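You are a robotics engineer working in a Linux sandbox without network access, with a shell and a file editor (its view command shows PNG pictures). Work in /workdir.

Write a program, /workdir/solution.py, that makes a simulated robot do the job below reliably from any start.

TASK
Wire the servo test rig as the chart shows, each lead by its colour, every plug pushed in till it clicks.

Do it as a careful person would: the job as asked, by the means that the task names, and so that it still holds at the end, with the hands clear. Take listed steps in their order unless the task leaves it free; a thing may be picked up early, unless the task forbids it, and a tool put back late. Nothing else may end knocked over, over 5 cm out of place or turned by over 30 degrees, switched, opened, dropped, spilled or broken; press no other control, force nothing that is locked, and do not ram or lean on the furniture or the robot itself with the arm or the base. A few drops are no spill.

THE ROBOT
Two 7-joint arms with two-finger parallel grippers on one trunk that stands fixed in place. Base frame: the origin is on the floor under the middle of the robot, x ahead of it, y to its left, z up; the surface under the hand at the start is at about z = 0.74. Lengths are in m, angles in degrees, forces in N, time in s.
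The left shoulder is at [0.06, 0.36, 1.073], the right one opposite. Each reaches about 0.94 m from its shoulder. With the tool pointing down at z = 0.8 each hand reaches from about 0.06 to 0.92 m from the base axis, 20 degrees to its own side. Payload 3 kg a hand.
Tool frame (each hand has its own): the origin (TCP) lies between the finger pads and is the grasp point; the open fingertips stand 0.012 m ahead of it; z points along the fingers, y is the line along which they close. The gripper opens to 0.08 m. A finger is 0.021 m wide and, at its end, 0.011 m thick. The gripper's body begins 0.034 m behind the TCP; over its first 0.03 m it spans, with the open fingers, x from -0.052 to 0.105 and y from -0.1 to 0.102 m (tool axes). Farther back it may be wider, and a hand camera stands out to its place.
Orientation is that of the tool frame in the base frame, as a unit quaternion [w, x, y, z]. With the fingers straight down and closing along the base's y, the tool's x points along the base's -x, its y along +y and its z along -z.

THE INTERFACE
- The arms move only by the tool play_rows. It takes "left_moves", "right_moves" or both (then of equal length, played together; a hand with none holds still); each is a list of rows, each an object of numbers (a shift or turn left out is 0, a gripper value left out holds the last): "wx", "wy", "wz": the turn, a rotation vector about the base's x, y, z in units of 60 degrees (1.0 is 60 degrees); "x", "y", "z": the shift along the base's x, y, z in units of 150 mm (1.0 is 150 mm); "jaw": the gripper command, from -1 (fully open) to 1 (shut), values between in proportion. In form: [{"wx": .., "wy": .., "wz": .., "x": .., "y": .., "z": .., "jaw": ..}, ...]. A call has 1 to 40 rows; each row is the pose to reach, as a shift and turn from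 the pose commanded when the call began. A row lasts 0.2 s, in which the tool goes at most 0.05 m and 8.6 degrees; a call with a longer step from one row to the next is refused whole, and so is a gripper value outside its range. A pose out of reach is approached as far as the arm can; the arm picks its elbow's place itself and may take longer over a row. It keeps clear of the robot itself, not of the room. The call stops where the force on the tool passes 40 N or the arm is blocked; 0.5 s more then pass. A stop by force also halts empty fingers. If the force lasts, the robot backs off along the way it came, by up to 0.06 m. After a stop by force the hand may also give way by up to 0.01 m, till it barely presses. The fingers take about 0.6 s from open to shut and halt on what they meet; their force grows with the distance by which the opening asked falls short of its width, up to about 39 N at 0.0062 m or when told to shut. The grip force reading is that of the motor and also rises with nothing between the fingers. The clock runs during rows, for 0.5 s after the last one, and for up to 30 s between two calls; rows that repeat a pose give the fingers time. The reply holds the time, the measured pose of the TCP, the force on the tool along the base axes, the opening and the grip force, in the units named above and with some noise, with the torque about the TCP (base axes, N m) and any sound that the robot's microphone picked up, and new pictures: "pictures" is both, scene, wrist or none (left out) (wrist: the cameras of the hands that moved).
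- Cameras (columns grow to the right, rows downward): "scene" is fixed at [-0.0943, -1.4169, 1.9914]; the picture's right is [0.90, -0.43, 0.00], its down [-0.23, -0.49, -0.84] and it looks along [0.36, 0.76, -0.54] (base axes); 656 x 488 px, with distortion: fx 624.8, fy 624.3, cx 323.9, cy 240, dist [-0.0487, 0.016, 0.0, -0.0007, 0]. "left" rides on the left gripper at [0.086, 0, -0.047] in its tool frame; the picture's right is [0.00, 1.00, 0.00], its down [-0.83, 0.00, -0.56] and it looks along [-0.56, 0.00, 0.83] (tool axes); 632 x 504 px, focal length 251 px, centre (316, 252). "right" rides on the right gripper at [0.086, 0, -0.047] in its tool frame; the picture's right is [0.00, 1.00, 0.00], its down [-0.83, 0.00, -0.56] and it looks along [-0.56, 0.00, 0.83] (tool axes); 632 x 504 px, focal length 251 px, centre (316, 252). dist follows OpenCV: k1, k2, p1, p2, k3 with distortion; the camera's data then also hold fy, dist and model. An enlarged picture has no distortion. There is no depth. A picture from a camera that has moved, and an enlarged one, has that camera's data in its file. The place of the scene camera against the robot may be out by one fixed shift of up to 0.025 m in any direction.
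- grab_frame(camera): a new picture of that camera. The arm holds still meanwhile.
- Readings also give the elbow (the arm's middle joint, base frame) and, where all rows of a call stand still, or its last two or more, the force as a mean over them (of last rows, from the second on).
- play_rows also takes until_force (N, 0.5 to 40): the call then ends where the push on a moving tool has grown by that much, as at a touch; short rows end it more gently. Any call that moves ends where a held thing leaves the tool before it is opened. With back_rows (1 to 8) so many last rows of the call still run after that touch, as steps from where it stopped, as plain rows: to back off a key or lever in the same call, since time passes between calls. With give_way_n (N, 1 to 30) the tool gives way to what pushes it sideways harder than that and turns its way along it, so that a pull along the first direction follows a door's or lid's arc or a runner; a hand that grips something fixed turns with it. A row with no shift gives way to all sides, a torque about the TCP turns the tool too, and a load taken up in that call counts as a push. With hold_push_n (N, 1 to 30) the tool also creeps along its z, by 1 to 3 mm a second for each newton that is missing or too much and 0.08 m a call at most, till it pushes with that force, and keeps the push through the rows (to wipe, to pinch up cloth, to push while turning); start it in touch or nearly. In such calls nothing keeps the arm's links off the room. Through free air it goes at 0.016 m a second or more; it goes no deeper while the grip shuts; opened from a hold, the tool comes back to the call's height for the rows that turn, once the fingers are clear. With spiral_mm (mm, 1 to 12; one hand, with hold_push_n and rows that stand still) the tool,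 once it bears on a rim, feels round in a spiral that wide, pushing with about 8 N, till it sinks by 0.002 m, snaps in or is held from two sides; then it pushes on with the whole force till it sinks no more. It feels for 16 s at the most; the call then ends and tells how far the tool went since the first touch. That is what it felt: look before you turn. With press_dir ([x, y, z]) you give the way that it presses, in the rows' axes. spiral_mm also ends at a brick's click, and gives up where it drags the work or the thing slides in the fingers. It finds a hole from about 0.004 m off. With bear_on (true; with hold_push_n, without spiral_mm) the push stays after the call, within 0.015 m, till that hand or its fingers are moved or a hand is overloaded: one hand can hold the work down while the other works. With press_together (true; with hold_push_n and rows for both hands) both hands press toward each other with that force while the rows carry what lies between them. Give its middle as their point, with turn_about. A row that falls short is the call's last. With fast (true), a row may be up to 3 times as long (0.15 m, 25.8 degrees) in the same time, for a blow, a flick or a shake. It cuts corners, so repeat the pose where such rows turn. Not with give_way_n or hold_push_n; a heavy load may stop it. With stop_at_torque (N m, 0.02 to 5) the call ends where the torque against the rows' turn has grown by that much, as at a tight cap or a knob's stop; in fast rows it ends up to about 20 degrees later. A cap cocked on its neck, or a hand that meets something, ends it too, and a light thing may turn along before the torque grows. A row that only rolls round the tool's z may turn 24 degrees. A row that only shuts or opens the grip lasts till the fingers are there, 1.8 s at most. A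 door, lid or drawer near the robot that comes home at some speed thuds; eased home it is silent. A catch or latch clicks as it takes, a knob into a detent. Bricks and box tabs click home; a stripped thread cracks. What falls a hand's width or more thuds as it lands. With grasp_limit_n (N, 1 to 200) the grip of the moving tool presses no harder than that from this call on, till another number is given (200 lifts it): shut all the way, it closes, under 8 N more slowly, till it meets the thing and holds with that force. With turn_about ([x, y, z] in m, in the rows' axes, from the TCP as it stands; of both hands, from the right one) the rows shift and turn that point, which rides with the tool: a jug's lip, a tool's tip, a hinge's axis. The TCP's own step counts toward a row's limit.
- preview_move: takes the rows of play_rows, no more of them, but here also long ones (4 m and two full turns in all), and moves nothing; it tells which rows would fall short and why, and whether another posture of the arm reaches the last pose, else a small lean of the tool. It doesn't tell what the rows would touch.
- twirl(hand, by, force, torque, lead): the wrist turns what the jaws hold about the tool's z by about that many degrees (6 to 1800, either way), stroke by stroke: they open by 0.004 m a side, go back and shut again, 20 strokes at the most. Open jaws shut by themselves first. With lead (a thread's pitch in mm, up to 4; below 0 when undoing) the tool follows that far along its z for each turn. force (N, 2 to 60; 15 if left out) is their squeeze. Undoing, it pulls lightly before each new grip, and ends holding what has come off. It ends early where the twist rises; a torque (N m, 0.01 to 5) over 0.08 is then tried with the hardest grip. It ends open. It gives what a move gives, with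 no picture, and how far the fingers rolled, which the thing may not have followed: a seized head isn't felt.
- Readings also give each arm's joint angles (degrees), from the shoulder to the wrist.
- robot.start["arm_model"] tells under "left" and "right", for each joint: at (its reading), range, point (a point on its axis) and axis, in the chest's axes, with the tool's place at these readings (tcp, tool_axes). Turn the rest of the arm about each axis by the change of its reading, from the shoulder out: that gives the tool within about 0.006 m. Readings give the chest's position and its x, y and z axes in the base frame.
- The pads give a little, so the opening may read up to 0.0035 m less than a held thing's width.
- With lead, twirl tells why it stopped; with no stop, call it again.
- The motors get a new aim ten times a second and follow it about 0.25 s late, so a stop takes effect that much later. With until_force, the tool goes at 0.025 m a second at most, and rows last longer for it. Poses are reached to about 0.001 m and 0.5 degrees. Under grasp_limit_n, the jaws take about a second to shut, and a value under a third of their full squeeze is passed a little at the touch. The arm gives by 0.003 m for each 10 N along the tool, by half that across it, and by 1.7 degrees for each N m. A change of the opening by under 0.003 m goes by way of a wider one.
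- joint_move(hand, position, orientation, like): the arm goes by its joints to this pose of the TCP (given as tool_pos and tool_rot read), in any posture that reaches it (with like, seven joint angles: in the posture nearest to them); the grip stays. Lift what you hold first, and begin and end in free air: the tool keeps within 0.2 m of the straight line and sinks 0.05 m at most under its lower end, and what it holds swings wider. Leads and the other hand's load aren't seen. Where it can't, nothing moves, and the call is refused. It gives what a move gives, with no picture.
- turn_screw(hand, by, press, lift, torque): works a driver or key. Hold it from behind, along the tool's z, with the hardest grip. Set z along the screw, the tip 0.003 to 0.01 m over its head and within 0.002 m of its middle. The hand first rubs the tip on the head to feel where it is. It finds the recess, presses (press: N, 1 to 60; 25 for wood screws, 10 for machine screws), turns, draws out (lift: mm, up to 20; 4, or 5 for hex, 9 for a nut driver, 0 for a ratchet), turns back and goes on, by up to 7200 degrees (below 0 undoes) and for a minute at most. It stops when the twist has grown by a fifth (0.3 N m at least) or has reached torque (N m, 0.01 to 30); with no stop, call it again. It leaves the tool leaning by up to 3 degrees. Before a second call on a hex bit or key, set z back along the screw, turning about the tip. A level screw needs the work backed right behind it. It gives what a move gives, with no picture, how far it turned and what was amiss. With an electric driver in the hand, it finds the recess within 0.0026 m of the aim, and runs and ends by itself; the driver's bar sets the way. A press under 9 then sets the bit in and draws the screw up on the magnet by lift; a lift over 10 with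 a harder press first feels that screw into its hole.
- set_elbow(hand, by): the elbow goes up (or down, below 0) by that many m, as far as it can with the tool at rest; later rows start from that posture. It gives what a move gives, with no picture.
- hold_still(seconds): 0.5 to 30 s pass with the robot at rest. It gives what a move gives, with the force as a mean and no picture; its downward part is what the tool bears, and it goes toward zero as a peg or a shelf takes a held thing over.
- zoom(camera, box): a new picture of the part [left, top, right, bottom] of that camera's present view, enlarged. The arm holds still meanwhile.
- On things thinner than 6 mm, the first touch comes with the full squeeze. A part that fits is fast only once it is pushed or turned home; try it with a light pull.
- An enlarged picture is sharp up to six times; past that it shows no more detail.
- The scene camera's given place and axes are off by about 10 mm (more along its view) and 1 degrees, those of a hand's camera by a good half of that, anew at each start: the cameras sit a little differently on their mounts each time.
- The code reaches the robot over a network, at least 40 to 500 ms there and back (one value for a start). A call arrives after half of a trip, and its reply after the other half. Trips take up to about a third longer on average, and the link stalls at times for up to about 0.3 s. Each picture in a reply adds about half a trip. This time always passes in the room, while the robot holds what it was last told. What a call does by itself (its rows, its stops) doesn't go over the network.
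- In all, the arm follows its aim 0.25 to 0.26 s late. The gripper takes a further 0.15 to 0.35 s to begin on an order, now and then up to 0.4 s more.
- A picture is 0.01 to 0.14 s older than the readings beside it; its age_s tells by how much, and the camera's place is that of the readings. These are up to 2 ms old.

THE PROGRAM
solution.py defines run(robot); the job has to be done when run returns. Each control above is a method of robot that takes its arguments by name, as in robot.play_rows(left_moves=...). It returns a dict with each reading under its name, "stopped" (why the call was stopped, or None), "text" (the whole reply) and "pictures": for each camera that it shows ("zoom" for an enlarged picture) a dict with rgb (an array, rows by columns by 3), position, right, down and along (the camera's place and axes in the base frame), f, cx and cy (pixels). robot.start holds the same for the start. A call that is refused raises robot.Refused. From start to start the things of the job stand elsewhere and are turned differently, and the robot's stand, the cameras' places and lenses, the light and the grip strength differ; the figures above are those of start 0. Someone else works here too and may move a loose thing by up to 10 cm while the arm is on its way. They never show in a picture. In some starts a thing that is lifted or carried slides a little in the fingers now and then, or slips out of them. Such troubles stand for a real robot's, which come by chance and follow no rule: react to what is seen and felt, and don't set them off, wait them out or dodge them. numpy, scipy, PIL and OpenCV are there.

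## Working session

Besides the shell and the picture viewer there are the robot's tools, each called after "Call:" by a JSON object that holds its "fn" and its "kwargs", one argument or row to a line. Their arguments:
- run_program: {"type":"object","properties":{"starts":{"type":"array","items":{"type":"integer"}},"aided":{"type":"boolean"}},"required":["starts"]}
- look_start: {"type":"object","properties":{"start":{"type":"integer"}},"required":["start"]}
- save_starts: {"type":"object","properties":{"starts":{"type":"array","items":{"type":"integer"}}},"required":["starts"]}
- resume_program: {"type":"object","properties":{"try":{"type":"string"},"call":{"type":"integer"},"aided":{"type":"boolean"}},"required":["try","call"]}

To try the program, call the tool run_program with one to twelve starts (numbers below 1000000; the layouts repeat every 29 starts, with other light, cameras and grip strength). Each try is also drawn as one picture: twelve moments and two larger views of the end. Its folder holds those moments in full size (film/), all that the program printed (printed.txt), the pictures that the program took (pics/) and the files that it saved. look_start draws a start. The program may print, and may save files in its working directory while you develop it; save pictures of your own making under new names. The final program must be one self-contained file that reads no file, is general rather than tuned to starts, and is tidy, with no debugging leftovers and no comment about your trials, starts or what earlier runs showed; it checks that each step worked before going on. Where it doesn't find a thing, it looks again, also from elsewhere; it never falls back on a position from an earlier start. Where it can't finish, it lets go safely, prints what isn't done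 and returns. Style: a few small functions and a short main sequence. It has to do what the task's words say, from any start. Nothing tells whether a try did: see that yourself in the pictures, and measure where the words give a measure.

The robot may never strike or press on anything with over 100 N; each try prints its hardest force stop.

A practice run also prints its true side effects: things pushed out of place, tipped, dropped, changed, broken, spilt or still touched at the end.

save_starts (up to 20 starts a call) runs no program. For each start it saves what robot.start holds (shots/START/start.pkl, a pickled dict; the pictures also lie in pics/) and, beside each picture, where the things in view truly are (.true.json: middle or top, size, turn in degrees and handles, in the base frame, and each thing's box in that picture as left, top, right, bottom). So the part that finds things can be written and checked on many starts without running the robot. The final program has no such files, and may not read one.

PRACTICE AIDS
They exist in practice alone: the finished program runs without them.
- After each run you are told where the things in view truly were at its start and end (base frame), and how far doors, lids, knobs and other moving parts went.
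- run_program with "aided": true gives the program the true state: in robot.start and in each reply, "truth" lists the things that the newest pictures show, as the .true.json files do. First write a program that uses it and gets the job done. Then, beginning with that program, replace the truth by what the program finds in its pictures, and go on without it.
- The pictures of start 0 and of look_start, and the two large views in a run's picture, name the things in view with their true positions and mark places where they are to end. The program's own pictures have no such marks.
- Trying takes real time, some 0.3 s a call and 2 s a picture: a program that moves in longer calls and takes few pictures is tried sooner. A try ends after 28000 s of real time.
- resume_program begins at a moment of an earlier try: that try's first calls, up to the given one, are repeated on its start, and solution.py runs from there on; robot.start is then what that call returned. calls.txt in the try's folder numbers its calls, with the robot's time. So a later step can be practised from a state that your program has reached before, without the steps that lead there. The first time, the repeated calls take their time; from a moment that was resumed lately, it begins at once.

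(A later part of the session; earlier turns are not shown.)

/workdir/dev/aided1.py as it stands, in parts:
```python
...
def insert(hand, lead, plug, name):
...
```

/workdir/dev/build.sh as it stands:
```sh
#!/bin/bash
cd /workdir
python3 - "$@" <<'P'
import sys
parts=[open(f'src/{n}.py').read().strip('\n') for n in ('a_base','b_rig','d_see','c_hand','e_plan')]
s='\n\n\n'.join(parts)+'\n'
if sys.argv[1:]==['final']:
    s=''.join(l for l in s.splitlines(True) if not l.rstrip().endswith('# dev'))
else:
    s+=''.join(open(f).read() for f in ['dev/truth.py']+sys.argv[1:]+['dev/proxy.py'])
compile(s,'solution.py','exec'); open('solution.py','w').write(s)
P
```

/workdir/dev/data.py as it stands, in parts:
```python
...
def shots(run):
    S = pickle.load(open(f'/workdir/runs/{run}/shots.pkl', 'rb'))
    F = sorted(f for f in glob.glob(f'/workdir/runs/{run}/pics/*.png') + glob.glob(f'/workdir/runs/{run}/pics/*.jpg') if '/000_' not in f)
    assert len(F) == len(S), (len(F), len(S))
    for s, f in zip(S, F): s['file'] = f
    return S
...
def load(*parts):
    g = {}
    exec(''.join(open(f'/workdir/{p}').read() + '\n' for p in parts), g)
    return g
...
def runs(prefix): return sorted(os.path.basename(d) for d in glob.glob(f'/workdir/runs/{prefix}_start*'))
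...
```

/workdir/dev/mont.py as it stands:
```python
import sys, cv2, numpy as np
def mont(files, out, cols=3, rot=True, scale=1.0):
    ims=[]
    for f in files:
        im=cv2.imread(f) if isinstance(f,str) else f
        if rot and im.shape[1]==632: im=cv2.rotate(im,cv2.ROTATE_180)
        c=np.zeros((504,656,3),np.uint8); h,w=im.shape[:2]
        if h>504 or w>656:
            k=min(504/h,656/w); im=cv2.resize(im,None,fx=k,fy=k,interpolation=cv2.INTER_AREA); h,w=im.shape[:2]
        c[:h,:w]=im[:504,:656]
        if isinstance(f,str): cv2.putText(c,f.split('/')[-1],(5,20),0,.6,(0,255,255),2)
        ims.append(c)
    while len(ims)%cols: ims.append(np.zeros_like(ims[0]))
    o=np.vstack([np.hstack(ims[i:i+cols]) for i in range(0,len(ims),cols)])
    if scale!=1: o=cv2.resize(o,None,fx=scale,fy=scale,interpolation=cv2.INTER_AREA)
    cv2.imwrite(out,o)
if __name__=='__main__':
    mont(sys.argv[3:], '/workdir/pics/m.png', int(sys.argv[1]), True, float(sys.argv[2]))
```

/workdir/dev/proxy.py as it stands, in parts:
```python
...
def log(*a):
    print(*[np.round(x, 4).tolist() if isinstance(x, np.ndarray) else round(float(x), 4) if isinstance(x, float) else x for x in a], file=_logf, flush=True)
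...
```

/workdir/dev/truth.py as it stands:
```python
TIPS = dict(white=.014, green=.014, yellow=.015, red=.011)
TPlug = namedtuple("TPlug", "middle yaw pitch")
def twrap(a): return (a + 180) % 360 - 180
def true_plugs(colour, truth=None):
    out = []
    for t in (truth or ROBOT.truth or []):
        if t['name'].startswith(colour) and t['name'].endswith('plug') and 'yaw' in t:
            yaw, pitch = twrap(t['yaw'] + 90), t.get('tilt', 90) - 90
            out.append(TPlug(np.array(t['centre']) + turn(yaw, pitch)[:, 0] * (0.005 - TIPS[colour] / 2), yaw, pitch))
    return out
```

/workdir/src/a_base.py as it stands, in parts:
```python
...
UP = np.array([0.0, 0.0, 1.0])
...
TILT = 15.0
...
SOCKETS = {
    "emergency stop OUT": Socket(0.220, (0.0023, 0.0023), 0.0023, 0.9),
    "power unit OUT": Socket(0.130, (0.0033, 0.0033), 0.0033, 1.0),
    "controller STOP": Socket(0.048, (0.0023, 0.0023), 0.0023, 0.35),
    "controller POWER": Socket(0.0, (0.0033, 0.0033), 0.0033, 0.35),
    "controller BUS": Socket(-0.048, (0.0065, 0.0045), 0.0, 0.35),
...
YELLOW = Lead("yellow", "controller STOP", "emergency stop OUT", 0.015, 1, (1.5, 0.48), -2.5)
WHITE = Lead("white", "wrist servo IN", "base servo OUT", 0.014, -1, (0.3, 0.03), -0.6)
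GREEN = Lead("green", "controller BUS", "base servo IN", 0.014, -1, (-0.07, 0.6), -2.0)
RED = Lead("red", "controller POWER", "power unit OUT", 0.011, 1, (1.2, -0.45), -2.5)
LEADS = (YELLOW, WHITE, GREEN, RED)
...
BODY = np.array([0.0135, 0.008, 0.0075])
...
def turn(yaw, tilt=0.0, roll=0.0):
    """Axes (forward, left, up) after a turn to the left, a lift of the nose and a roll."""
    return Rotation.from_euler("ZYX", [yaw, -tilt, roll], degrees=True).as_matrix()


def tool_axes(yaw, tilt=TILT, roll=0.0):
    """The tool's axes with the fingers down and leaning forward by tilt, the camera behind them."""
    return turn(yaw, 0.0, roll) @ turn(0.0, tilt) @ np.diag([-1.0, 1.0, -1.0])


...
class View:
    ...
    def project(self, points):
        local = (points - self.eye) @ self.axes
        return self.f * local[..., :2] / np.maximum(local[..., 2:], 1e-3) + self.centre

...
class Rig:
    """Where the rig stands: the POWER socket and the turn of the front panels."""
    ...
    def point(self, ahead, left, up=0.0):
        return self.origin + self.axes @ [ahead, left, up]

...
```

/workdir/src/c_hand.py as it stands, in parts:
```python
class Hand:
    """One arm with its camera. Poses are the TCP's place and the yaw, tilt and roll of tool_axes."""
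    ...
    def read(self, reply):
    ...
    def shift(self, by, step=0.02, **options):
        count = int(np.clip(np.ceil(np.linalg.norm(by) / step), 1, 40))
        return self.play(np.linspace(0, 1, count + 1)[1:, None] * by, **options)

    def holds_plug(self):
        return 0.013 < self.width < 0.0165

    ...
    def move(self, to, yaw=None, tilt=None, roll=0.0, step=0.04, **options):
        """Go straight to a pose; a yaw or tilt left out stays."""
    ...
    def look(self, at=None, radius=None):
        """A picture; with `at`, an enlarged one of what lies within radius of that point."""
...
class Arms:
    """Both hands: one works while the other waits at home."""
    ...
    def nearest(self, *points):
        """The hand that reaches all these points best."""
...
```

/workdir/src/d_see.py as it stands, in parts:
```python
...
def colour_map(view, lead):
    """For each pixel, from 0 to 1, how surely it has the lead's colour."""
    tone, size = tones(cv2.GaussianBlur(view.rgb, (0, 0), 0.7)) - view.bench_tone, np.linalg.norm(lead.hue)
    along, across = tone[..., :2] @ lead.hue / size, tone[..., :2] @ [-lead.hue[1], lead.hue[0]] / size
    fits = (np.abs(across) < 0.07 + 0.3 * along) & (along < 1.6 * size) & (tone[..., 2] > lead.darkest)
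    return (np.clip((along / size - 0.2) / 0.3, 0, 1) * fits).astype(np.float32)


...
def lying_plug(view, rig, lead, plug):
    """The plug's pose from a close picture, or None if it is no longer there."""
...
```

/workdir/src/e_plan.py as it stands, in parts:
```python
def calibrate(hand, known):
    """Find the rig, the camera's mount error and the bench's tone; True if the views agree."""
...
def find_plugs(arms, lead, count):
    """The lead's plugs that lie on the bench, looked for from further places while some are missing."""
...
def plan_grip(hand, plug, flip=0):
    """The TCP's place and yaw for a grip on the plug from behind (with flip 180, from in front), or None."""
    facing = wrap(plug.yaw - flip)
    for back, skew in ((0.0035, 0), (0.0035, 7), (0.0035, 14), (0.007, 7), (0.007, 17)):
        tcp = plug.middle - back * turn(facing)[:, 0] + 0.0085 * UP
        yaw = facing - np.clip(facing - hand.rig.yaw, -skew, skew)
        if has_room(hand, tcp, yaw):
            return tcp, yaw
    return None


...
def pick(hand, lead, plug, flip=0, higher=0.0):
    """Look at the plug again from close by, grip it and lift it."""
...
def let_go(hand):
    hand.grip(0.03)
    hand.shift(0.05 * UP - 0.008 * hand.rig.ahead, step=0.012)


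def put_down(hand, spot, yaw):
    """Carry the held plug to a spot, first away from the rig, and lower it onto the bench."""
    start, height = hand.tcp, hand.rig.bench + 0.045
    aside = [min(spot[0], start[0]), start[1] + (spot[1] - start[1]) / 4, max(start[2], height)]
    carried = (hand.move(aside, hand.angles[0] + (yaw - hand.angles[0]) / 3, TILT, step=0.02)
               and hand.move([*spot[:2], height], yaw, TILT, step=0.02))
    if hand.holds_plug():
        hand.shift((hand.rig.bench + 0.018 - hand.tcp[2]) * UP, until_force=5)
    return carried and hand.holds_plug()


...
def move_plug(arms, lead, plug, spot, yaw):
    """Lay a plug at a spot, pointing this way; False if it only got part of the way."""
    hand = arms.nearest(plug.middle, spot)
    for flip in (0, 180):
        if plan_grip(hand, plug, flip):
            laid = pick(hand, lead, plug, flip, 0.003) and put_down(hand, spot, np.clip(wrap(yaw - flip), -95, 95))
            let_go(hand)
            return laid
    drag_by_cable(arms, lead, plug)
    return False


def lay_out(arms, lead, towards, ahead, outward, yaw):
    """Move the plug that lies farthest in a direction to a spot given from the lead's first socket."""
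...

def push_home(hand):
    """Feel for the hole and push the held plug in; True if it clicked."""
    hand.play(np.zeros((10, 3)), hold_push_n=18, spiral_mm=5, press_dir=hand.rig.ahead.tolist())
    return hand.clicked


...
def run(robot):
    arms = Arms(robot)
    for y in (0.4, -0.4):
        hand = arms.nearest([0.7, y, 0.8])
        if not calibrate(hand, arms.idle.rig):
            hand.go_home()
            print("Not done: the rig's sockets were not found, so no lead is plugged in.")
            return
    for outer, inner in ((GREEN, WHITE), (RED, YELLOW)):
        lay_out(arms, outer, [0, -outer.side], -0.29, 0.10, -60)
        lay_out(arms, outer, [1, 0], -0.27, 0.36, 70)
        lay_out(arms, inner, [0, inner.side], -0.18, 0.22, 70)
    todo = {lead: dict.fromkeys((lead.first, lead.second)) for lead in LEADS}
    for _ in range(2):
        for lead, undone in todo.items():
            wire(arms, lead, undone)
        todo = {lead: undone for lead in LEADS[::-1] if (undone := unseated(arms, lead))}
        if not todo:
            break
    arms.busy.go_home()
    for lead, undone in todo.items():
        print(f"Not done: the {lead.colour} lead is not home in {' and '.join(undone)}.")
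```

View /workdir/pics/m.png

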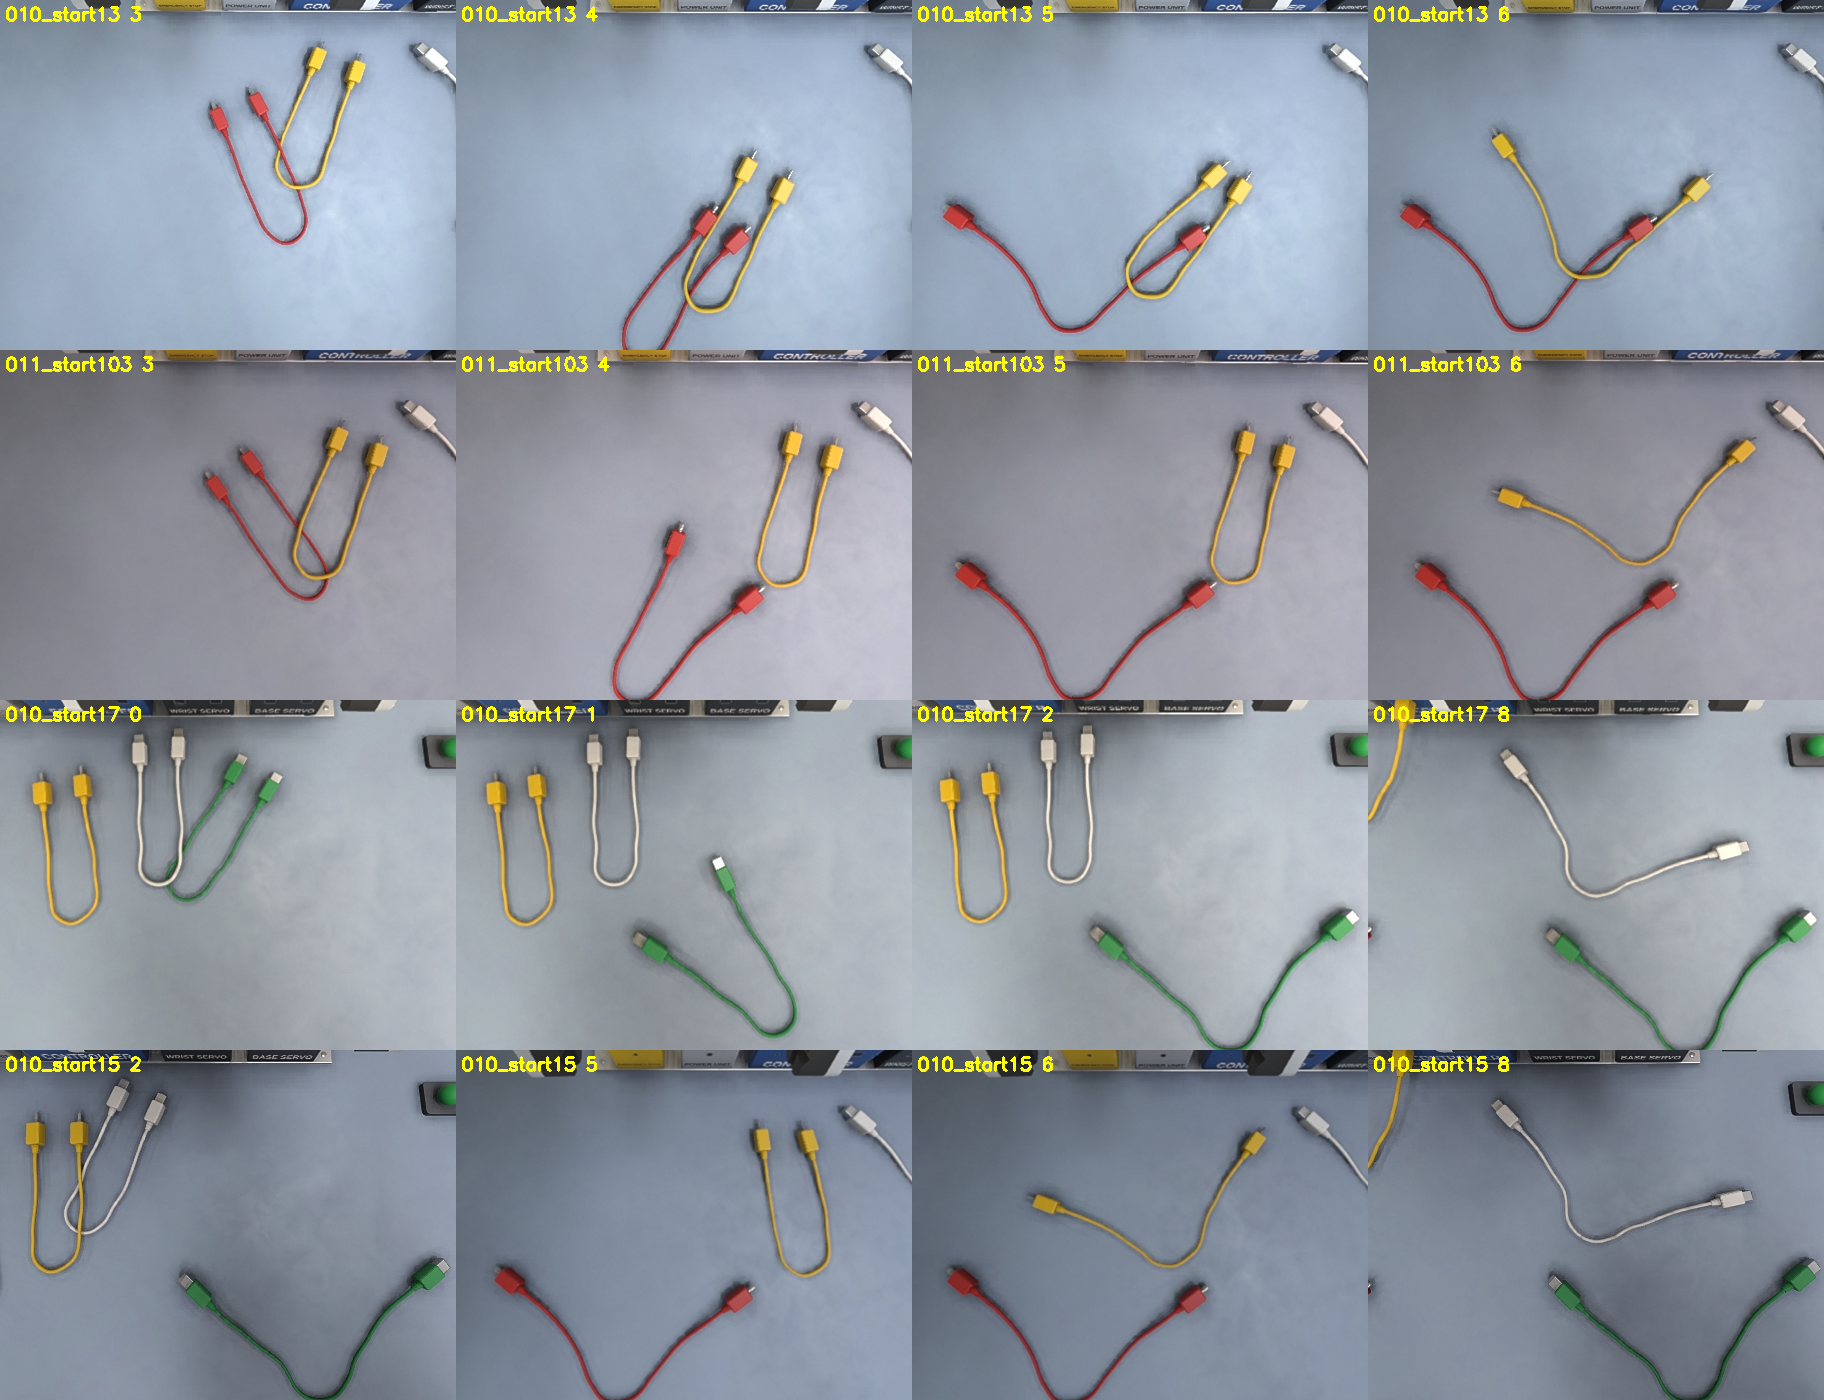

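```bash
cd /workdir; python3 - <<'E'
import sys; sys.path.insert(0,'dev')
from data import *
S=shots('011_start41')
o='CAL = {'
for side in ('left','right'):
    s=[s for s in S if s['side']==side and s['tone'] is not None][-1]
    o+=f"'{side}': ({s['rig'].tolist()}, {s['mount'].tolist()}, {s['tone'].tolist()}), "
open('dev/cal41.py','w').write(o+'''}
def resumed(robot, busy):
    lens = next(iter(robot.start['pictures'].values()))
    robot.start['pictures'].update(left=lens, right=lens)
    arms = Arms.__new__(Arms)
    arms.busy, arms.idle = Hand(robot, busy), Hand(robot, 'left' if busy == 'right' else 'right')
    for h in (arms.busy, arms.idle):
        h.rig, h.mount, h.bench_tone = Rig(CAL[h.side][0]), np.array(CAL[h.side][1]), np.array(CAL[h.side][2])
    return arms
''')
E
sed -n 314,318p runs/011_start41/calls.txt | cut -c1-150
cat > dev/x2.py <<'E'
def roll_over(arms, lead, plug, way, lead_by=0.0, push=4, far=0.02):
    hand, obs = arms.busy, arms.idle
    yaw = plug.yaw
    hand.move(plug.middle + turn(yaw) @ [-0.02, 0, 0.08], yaw, TILT, opening=0.034)
    plug = lying_plug(hand.look(plug.middle, 0.05), hand.rig, lead, plug)
    if plug is None: return None
    yaw, roll = plug.yaw, 12.0 * way
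    side = way * turn(yaw)[:, 1]
    axes = tool_axes(yaw, 0.0, roll)
    edge = min((axes @ [0, y, 0.012] for y in (-0.011, 0.011)), key=lambda e: e[2])
    tcp = plug.middle + BODY[2] * UP + lead_by * side - edge
    hand.move(tcp + 0.015 * UP, yaw, 0.0, roll, opening=0.0)
    hand.shift(-0.02 * UP, step=0.002, until_force=2)
    log('touch', hand.tcp - tcp, hand.force, edge @ side)
    for k in range(3):
        hand.look(plug.middle + 0.007 * side, 0.025)
        hand.shift(far / 3 * side, step=0.0005, hold_push_n=push)
        log('rolled', (hand.tcp - tcp) @ side, hand.tcp - tcp, hand.force)
    hand.look(plug.middle + 0.007 * side, 0.025)
    hand.shift(0.04 * UP)
    return plug._replace(middle=plug.middle + 0.007 * side)

def run(robot):
    arms = resumed(robot, 'right'); lead = GREEN
    p = find_plugs(arms, lead, 1)[0]
    for way in (1, -1, -1):
        p = roll_over(arms, lead, p, way) or p
    arms.busy.move(p.middle + turn(p.yaw) @ [-0.02, 0, 0.08], p.yaw, TILT, opening=0.034)
    arms.busy.look(p.middle, 0.05)
E
dev/build.sh dev/cal41.py dev/x2.py
```

```text
314 564.4 s play_rows
315 566.2 s joint_move
316 566.4 s grab_frame
317 569.6 s play_rows
318 569.8 s zoom
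```

Call:
{"fn": "resume_program", "kwargs": {
  "try": "011_start41",
  "call": 316,
  "aided": true
}}

```text
start 41: the program ran to its end; ended at 614 s after 40 calls; force stops 5, the hardest at 40 N; side effects: none; picture: runs/016_start41/film.png
truly, at the start (base frame, m): yellow stop lead middle [0.588, 0.145, 0.743]; yellow stop plug middle [0.693, 0.141, 0.747], turned -104.0 degrees; yellow stop plug middle [0.677, 0.091, 0.747], turned -107.0 degrees; red power lead middle [0.519, 0.175, 0.744]; red power plug middle [0.624, 0.174, 0.747], turned -104.0 degrees; red power plug middle [0.606, 0.125, 0.748], turned -105.0 degrees; green bus lead middle [0.579, -0.091, 0.745]; green bus plug middle [0.68, -0.135, 0.747], turned -124.0 degrees; green bus plug middle [0.639, -0.169, 0.747], turned -125.0 degrees; white bus lead middle [0.584, -0.037, 0.744]; white bus plug middle [0.655, 0.034, 0.747], turned -62.0 degrees; white bus plug middle [0.688, -0.008, 0.747], turned -62.0 degrees; green trial ball middle [0.715, -0.395, 0.758], turned 90.0 degrees; red trial ball middle [0.715, -0.445, 0.758], turned 90.0 degrees; white jaw middle [0.628, -0.487, 0.748], turned 120.0 degrees; orange jaw middle [0.566, -0.486, 0.748], turned 120.0 degrees
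truly, at the end (base frame, m): yellow stop lead middle [0.663, 0.198, 0.762]; yellow stop plug middle [0.753, 0.285, 0.782], turned -90.0 degrees; yellow stop plug middle [0.753, 0.113, 0.782], turned -90.0 degrees; red power lead middle [0.422, 0.297, 0.743]; red power plug middle [0.497, 0.428, 0.747], turned -35.0 degrees; red power plug middle [0.478, 0.16, 0.747], turned -144.0 degrees; green bus lead middle [0.582, -0.199, 0.75]; green bus plug middle [0.568, -0.257, 0.749], turned -136.0 degrees; green bus plug middle [0.503, -0.264, 0.751], turned 135.0 degrees; white bus lead middle [0.66, -0.129, 0.762]; white bus plug middle [0.752, -0.053, 0.782], turned -90.0 degrees; white bus plug middle [0.752, -0.207, 0.781], turned -90.0 degrees; green trial ball middle [0.715, -0.395, 0.758], turned 90.0 degrees; orange jaw middle [0.566, -0.486, 0.748], turned 120.0 degrees; white jaw middle [0.628, -0.487, 0.748], turned 120.0 degrees; red trial ball middle [0.715, -0.445, 0.758], turned 90.0 degrees
```

```bash
cd /workdir; cut -c1-170 runs/016_start41/log.txt; grep -n -i 'stop' runs/016_start41/calls.txt | head; ls runs/016_start41/pics | tail -30 | tr '\n' ' '; python3 - <<'E'
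import sys, glob; sys.path.insert(0,'dev')
from mont import mont
F=sorted(glob.glob('runs/016_start41/pics/*.png'))[-17:]
mont(F,'pics/m.png',6,True,0.45)
E
```

```text
find 2 green 1 [(0.97, -202, -324, -56), (0.98, -259, -326, -139), (0.58, -215, -285, 47)]
touch [-0.0, -0.0011, -0.0002] [-0.5, -0.7, 0.6] -0.0083
rolled 0.0064 [0.004, -0.005, 0.0001] [-0.5, 1.1, 3.9]
rolled 0.0137 [0.0088, -0.0105, 0.001] [1.4, 0.3, 5.1]
rolled 0.0206 [0.0131, -0.016, -0.0018] [1.5, -1.2, 2.6]
touch [0.0006, 0.0003, -0.0004] [0.6, 0.4, 0.8] -0.0083
rolled 0.0068 [-0.0042, 0.0053, 0.0013] [-0.4, -1.0, 4.0]
rolled 0.0142 [-0.0089, 0.0111, 0.0001] [-1.4, -0.2, 3.1]
rolled 0.0227 [-0.0146, 0.0173, -0.0125] [0.7, 0.0, 5.6]
touch [0.0003, 0.0003, 0.0019] [-0.7, 0.0, 0.8] -0.0083
rolled 0.0074 [-0.0052, 0.0052, 0.0018] [-0.9, 0.5, 2.8]
rolled 0.0161 [-0.0117, 0.011, -0.0076] [0.2, -0.3, 1.2]
rolled 0.0231 [-0.0169, 0.0157, -0.0117] [-0.2, -0.1, 1.8]
real time 110 calls 40 pictures 17 elbow 0.3538
370_zoom.json 370_zoom.png 372_zoom.json 372_zoom.png 374_zoom.json 374_zoom.png 376_zoom.json 376_zoom.png 379_zoom.json 379_zoom.png 382_zoom.json 382_zoom.png 384_zoom.json 384_zoom.png 386_zoom.json 386_zoom.png 389_zoom.json 389_zoom.png 392_zoom.json 392_zoom.png 395_zoom.json 395_zoom.png 397_zoom.json 397_zoom.png 399_zoom.json 399_zoom.png 401_zoom.json 401_zoom.png 404_zoom.json 404_zoom.png 
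```

View /workdir/pics/m.png

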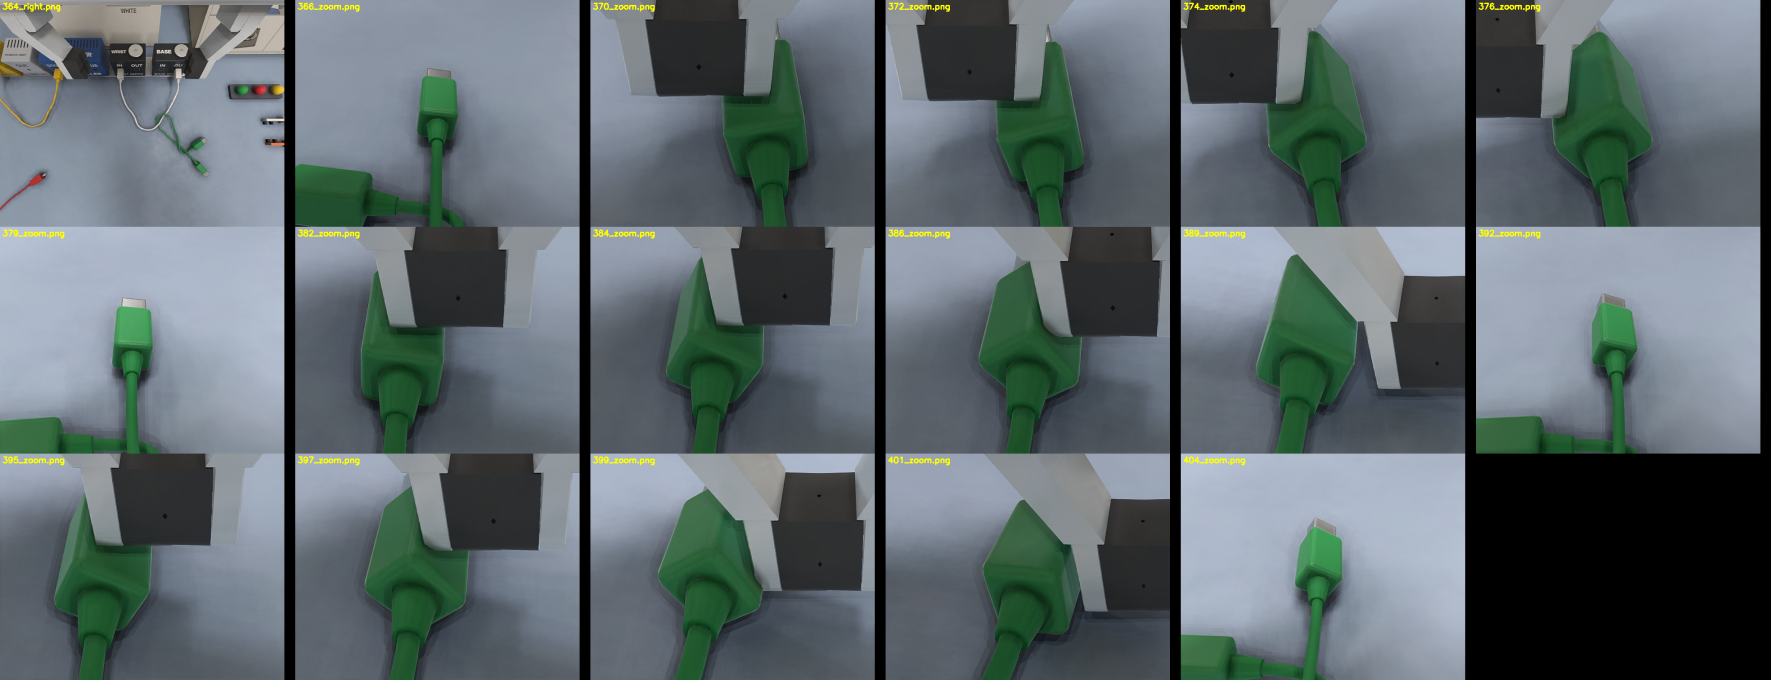

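```bash
cd /workdir; grep -n -B3 -A3 '!!' runs/010_start17/log.txt | cut -c1-220; n=$(grep '!!' runs/010_start17/log.txt | head -1 | awk '{print $2}'); awk -v n=$n '$1>=n-5 && $1<=n+3' runs/010_start17/moves.txt | cut -c1-260; grep -h -c 'N' runs/016_start41/calls.txt; head -c 600 runs/016_start41/printed.txt
```

```text
35-   held 238 right [0.0034, 0.0, -0.0076] tilt 15.6741 0.0151
36-   push 244 controller BUS True [-0.0009, 0.0004, 0.0001] 0.0151
37-find 251 green 1 g529,-219,-109 r495,362,55 r482,100,-53
38:   !! 255 stopped in row 2 (right hand): the force on the tool passed its limit at 40 N (the readings are from after the stop); the commanded pose is now the me
39-   pick 256 right green [0.5287, -0.2041, 0.747] -109.0 yaw -109.0 ok False [0.0006, -0.0001, -0.0005] width 0.0149
40-   held 260 right [0.0055, 0.0, -0.0066] tilt 15.0158 0.0149
41-   push 264 base servo IN True [-0.0004, 0.0005, 0.0002] 0.0148
250 353.8 r [0.6502, -0.165, 0.9863] F [0.4, 0.7, 0.1] w 0.0794 j [23, 33, -10, 81, 11, 90, 12] 
252 358.3 r [0.5338, -0.1815, 0.824] F [0.7, -0.4, 0.1] w 0.0338 j [74, 34, -49, 128, 22, 42, 119] 
254 359.9 r [0.5303, -0.2013, 0.78] F [0.5, -0.8, 1.1] w 0.0338 j [74, 42, -48, 128, 33, 39, 110] 
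255 361.7 r [0.5307, -0.2, 0.7545] F [1.2, 0.1, 0.7] w 0.0338 j [71, 45, -45, 126, 36, 37, 109] stopped in row 2 (right hand): the force on the tool passed its limit at 40 N (the readings are from after the
256 363.0 r [0.5307, -0.2, 0.7545] F [0.2, -0.2, 0.0] w 0.0149 j [71, 45, -45, 126, 36, 37, 109] 
257 364.3 r [0.5324, -0.1983, 0.7814] F [0.6, 0.4, -0.1] w 0.0149 j [76, 44, -50, 127, 36, 41, 108] 
258 365.3 r [0.5316, -0.1999, 0.8074] F [-0.5, -0.3, -0.6] w 0.0148 j [78, 41, -54, 128, 33, 43, 110] 
0
```

```bash
cd /workdir; cat >> src/d_see.py <<'E'


def stretches(view, lead, pixel):
    """The unbroken stretches of a lead in a picture with pixels of this size, each as a widened mask."""
    def disc(size):
        return cv2.getStructuringElement(cv2.MORPH_ELLIPSE, (round(size / pixel) | 1,) * 2)

    mask = cv2.morphologyEx((colour_map(view, lead) > 0.5).astype(np.uint8), cv2.MORPH_OPEN, disc(0.0015))
    _, labels, stats, _ = cv2.connectedComponentsWithStats(mask)
    large = 1 + np.flatnonzero(stats[1:, cv2.CC_STAT_AREA] * pixel ** 2 > 0.00004)
    return [cv2.dilate((labels == label).astype(np.uint8), disc(0.004)) > 0 for label in large]


def linked_end(view, lead, plugs):
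    """If the lead runs both over and under another one, its plug on the side that lies on top; else None."""
    pixel = (view.eye - plugs[0].middle)[2] / view.f
    own = stretches(view, lead, pixel)
    for other in set(LEADS) - {lead}:
        others = stretches(view, other, pixel)
        touch = np.array([[np.any(a & b) for b in others] for a in own])
        if touch.size and touch.sum(0).max() > 1 and touch.sum(1).max() > 1:
            top = np.argwhere(own[touch.sum(1).argmax()])[:, ::-1]
            return min(plugs, key=lambda plug: np.linalg.norm(top - view.project(plug.middle), axis=1).min())
    return None
E
python3 - <<'E'
s=open('/workdir/src/e_plan.py').read()
s=s.replace("+ 0.0085 * UP","+ 0.0093 * UP").replace("pick(hand, lead, plug, flip, 0.003)","pick(hand, lead, plug, flip, 0.0022)")
s=s.replace('''def push_home(hand):''','''def draw_free(hand, lead, plug, start, end):
    """Lift the lead by one plug till it hangs free, then lay it down stretched from start to end."""
    yaw = hand.rig.yaw + 80 * np.sign(end[1] - start[1])
    above = plug.middle - 0.11 * turn(plug.yaw)[:, 0]
    path = ((above, 0.2, None), (above, 0.4, None), (start, 0.4, yaw), (start, 0.29, yaw),
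            (0.45 * start + 0.55 * end, 0.21, yaw), (end, 0.045, yaw))
    if pick(hand, lead, plug):
        all(hand.move([*place[:2], hand.rig.bench + height], facing, TILT, step=0.015) and hand.holds_plug()
            for place, height, facing in path)
        lower(hand)
    let_go(hand)


def unlink(arms, lead, ahead, outward):
    """If the lead is hooked round another one, draw it out and lay it across a spot given as for lay_out."""
    middle = arms.busy.rig.point(ahead, SOCKETS[lead.first].left + lead.side * outward)
    for _ in range(2):
        plugs = find_plugs(arms, lead, 2)
        if len(plugs) < 2:
            return
        view = arms.busy.look(np.mean([plug.middle - 0.09 * turn(plug.yaw)[:, 0] for plug in plugs], 0), 0.13)
        plug = linked_end(view, lead, plugs)
        log('linked', ROBOT.n, lead.colour, plug and plug.middle, [p.middle.round(3).tolist() for p in plugs])  # dev
        if plug is None or plan_grip(arms.busy, plug) is None:
            return
        half = 0.135 * np.sign(plug.middle[1] - np.mean([plug.middle[1] for plug in plugs])) * arms.busy.rig.axes[:, 1]
        draw_free(arms.nearest(plug.middle, middle + half), lead, plug, middle - half, middle + half)


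def push_home(hand):''')
s=s.replace('''def put_down(hand, spot, yaw):''','''def lower(hand, height=0.018):
    if hand.holds_plug():
        hand.shift((hand.rig.bench + height - hand.tcp[2]) * UP, until_force=5)


def put_down(hand, spot, yaw):''')
s=s.replace('''    if hand.holds_plug():
        hand.shift((hand.rig.bench + 0.018 - hand.tcp[2]) * UP, until_force=5)
    return carried''','''    lower(hand)
    return carried''')
s=s.replace('''        lay_out(arms, outer, [0, -outer.side], -0.29, 0.10, -60)
''','''        unlink(arms, outer, -0.28, 0.22)
        lay_out(arms, outer, [0, -outer.side], -0.29, 0.10, -60)
''')
s=s.replace('''        lay_out(arms, inner, [0, inner.side]''','''        unlink(arms, inner, -0.17, 0.09)
        lay_out(arms, inner, [0, inner.side]''')
open('/workdir/src/e_plan.py','w').write(s)
E
cat > dev/x3.py <<'E'
def wire(arms, lead, undone): find_plugs(arms, lead, 2) if lead in (RED, GREEN) else None
def unseated(arms, lead): return {}
E
dev/build.sh dev/x3.py
cat > dev/t6.py <<'E'
import sys; sys.path.insert(0,'/workdir/dev')
from data import *
g=load('src/a_base.py','src/b_rig.py','src/d_see.py')
for r in runs('011')+runs('012'):
    S=[s for s in shots(r) if s['who'][1]=='survey']; out=[]
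    for k,name in ((0,'GREEN'),(2,'WHITE'),(3,'RED'),(5,'YELLOW')):
        s=S[k]; v=view(g,s); v.bench_tone=s['tone']; rig=g['Rig'](s['rig']); lead=g[name]
        P=g['loose_plugs'](v,rig,lead)[:2]
        e=g['linked_end'](v,lead,P); out.append((name[0], None if e is None else e.middle.round(3).tolist()))
    print(r,out)
E
OMP_NUM_THREADS=1 python3 dev/t6.py
```

```text
011_start103 [('G', None), ('W', [0.712, 0.025, 0.748]), ('R', None), ('Y', [0.653, 0.103, 0.747])]
011_start211 [('G', None), ('W', [0.636, 0.07, 0.747]), ('R', [0.708, 0.295, 0.748]), ('Y', [0.668, 0.167, 0.748])]
011_start29 [('G', None), ('W', None), ('R', [0.634, 0.376, 0.748]), ('Y', [0.67, 0.201, 0.748])]Traceback (most recent call last):
  File "/workdir/dev/t6.py", line 9, in <module>
    e=g['linked_end'](v,lead,P); out.append((name[0], None if e is None else e.middle.round(3).tolist()))
  File "<string>", line 346, in linked_end
IndexError: list index out of range
```

```bash
cd /workdir; cat > dev/x4.py <<'E'
def run(robot):
    arms = Arms(robot)
    for y in (0.4, -0.4):
        calibrate(arms.nearest([0.7, y, 0.8]), arms.idle.rig)
    for lead in (GREEN, WHITE, RED, YELLOW):
        plugs = find_plugs(arms, lead, 2)
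        ROBOT.tag = (lead.colour, [(p.middle, p.yaw) for p in plugs])
        arms.busy.look(np.mean([plug.middle - 0.09 * turn(plug.yaw)[:, 0] for plug in plugs], 0), 0.13)
        ROBOT.tag = ''
E
dev/build.sh dev/x4.py
```

```text
(no output)
```

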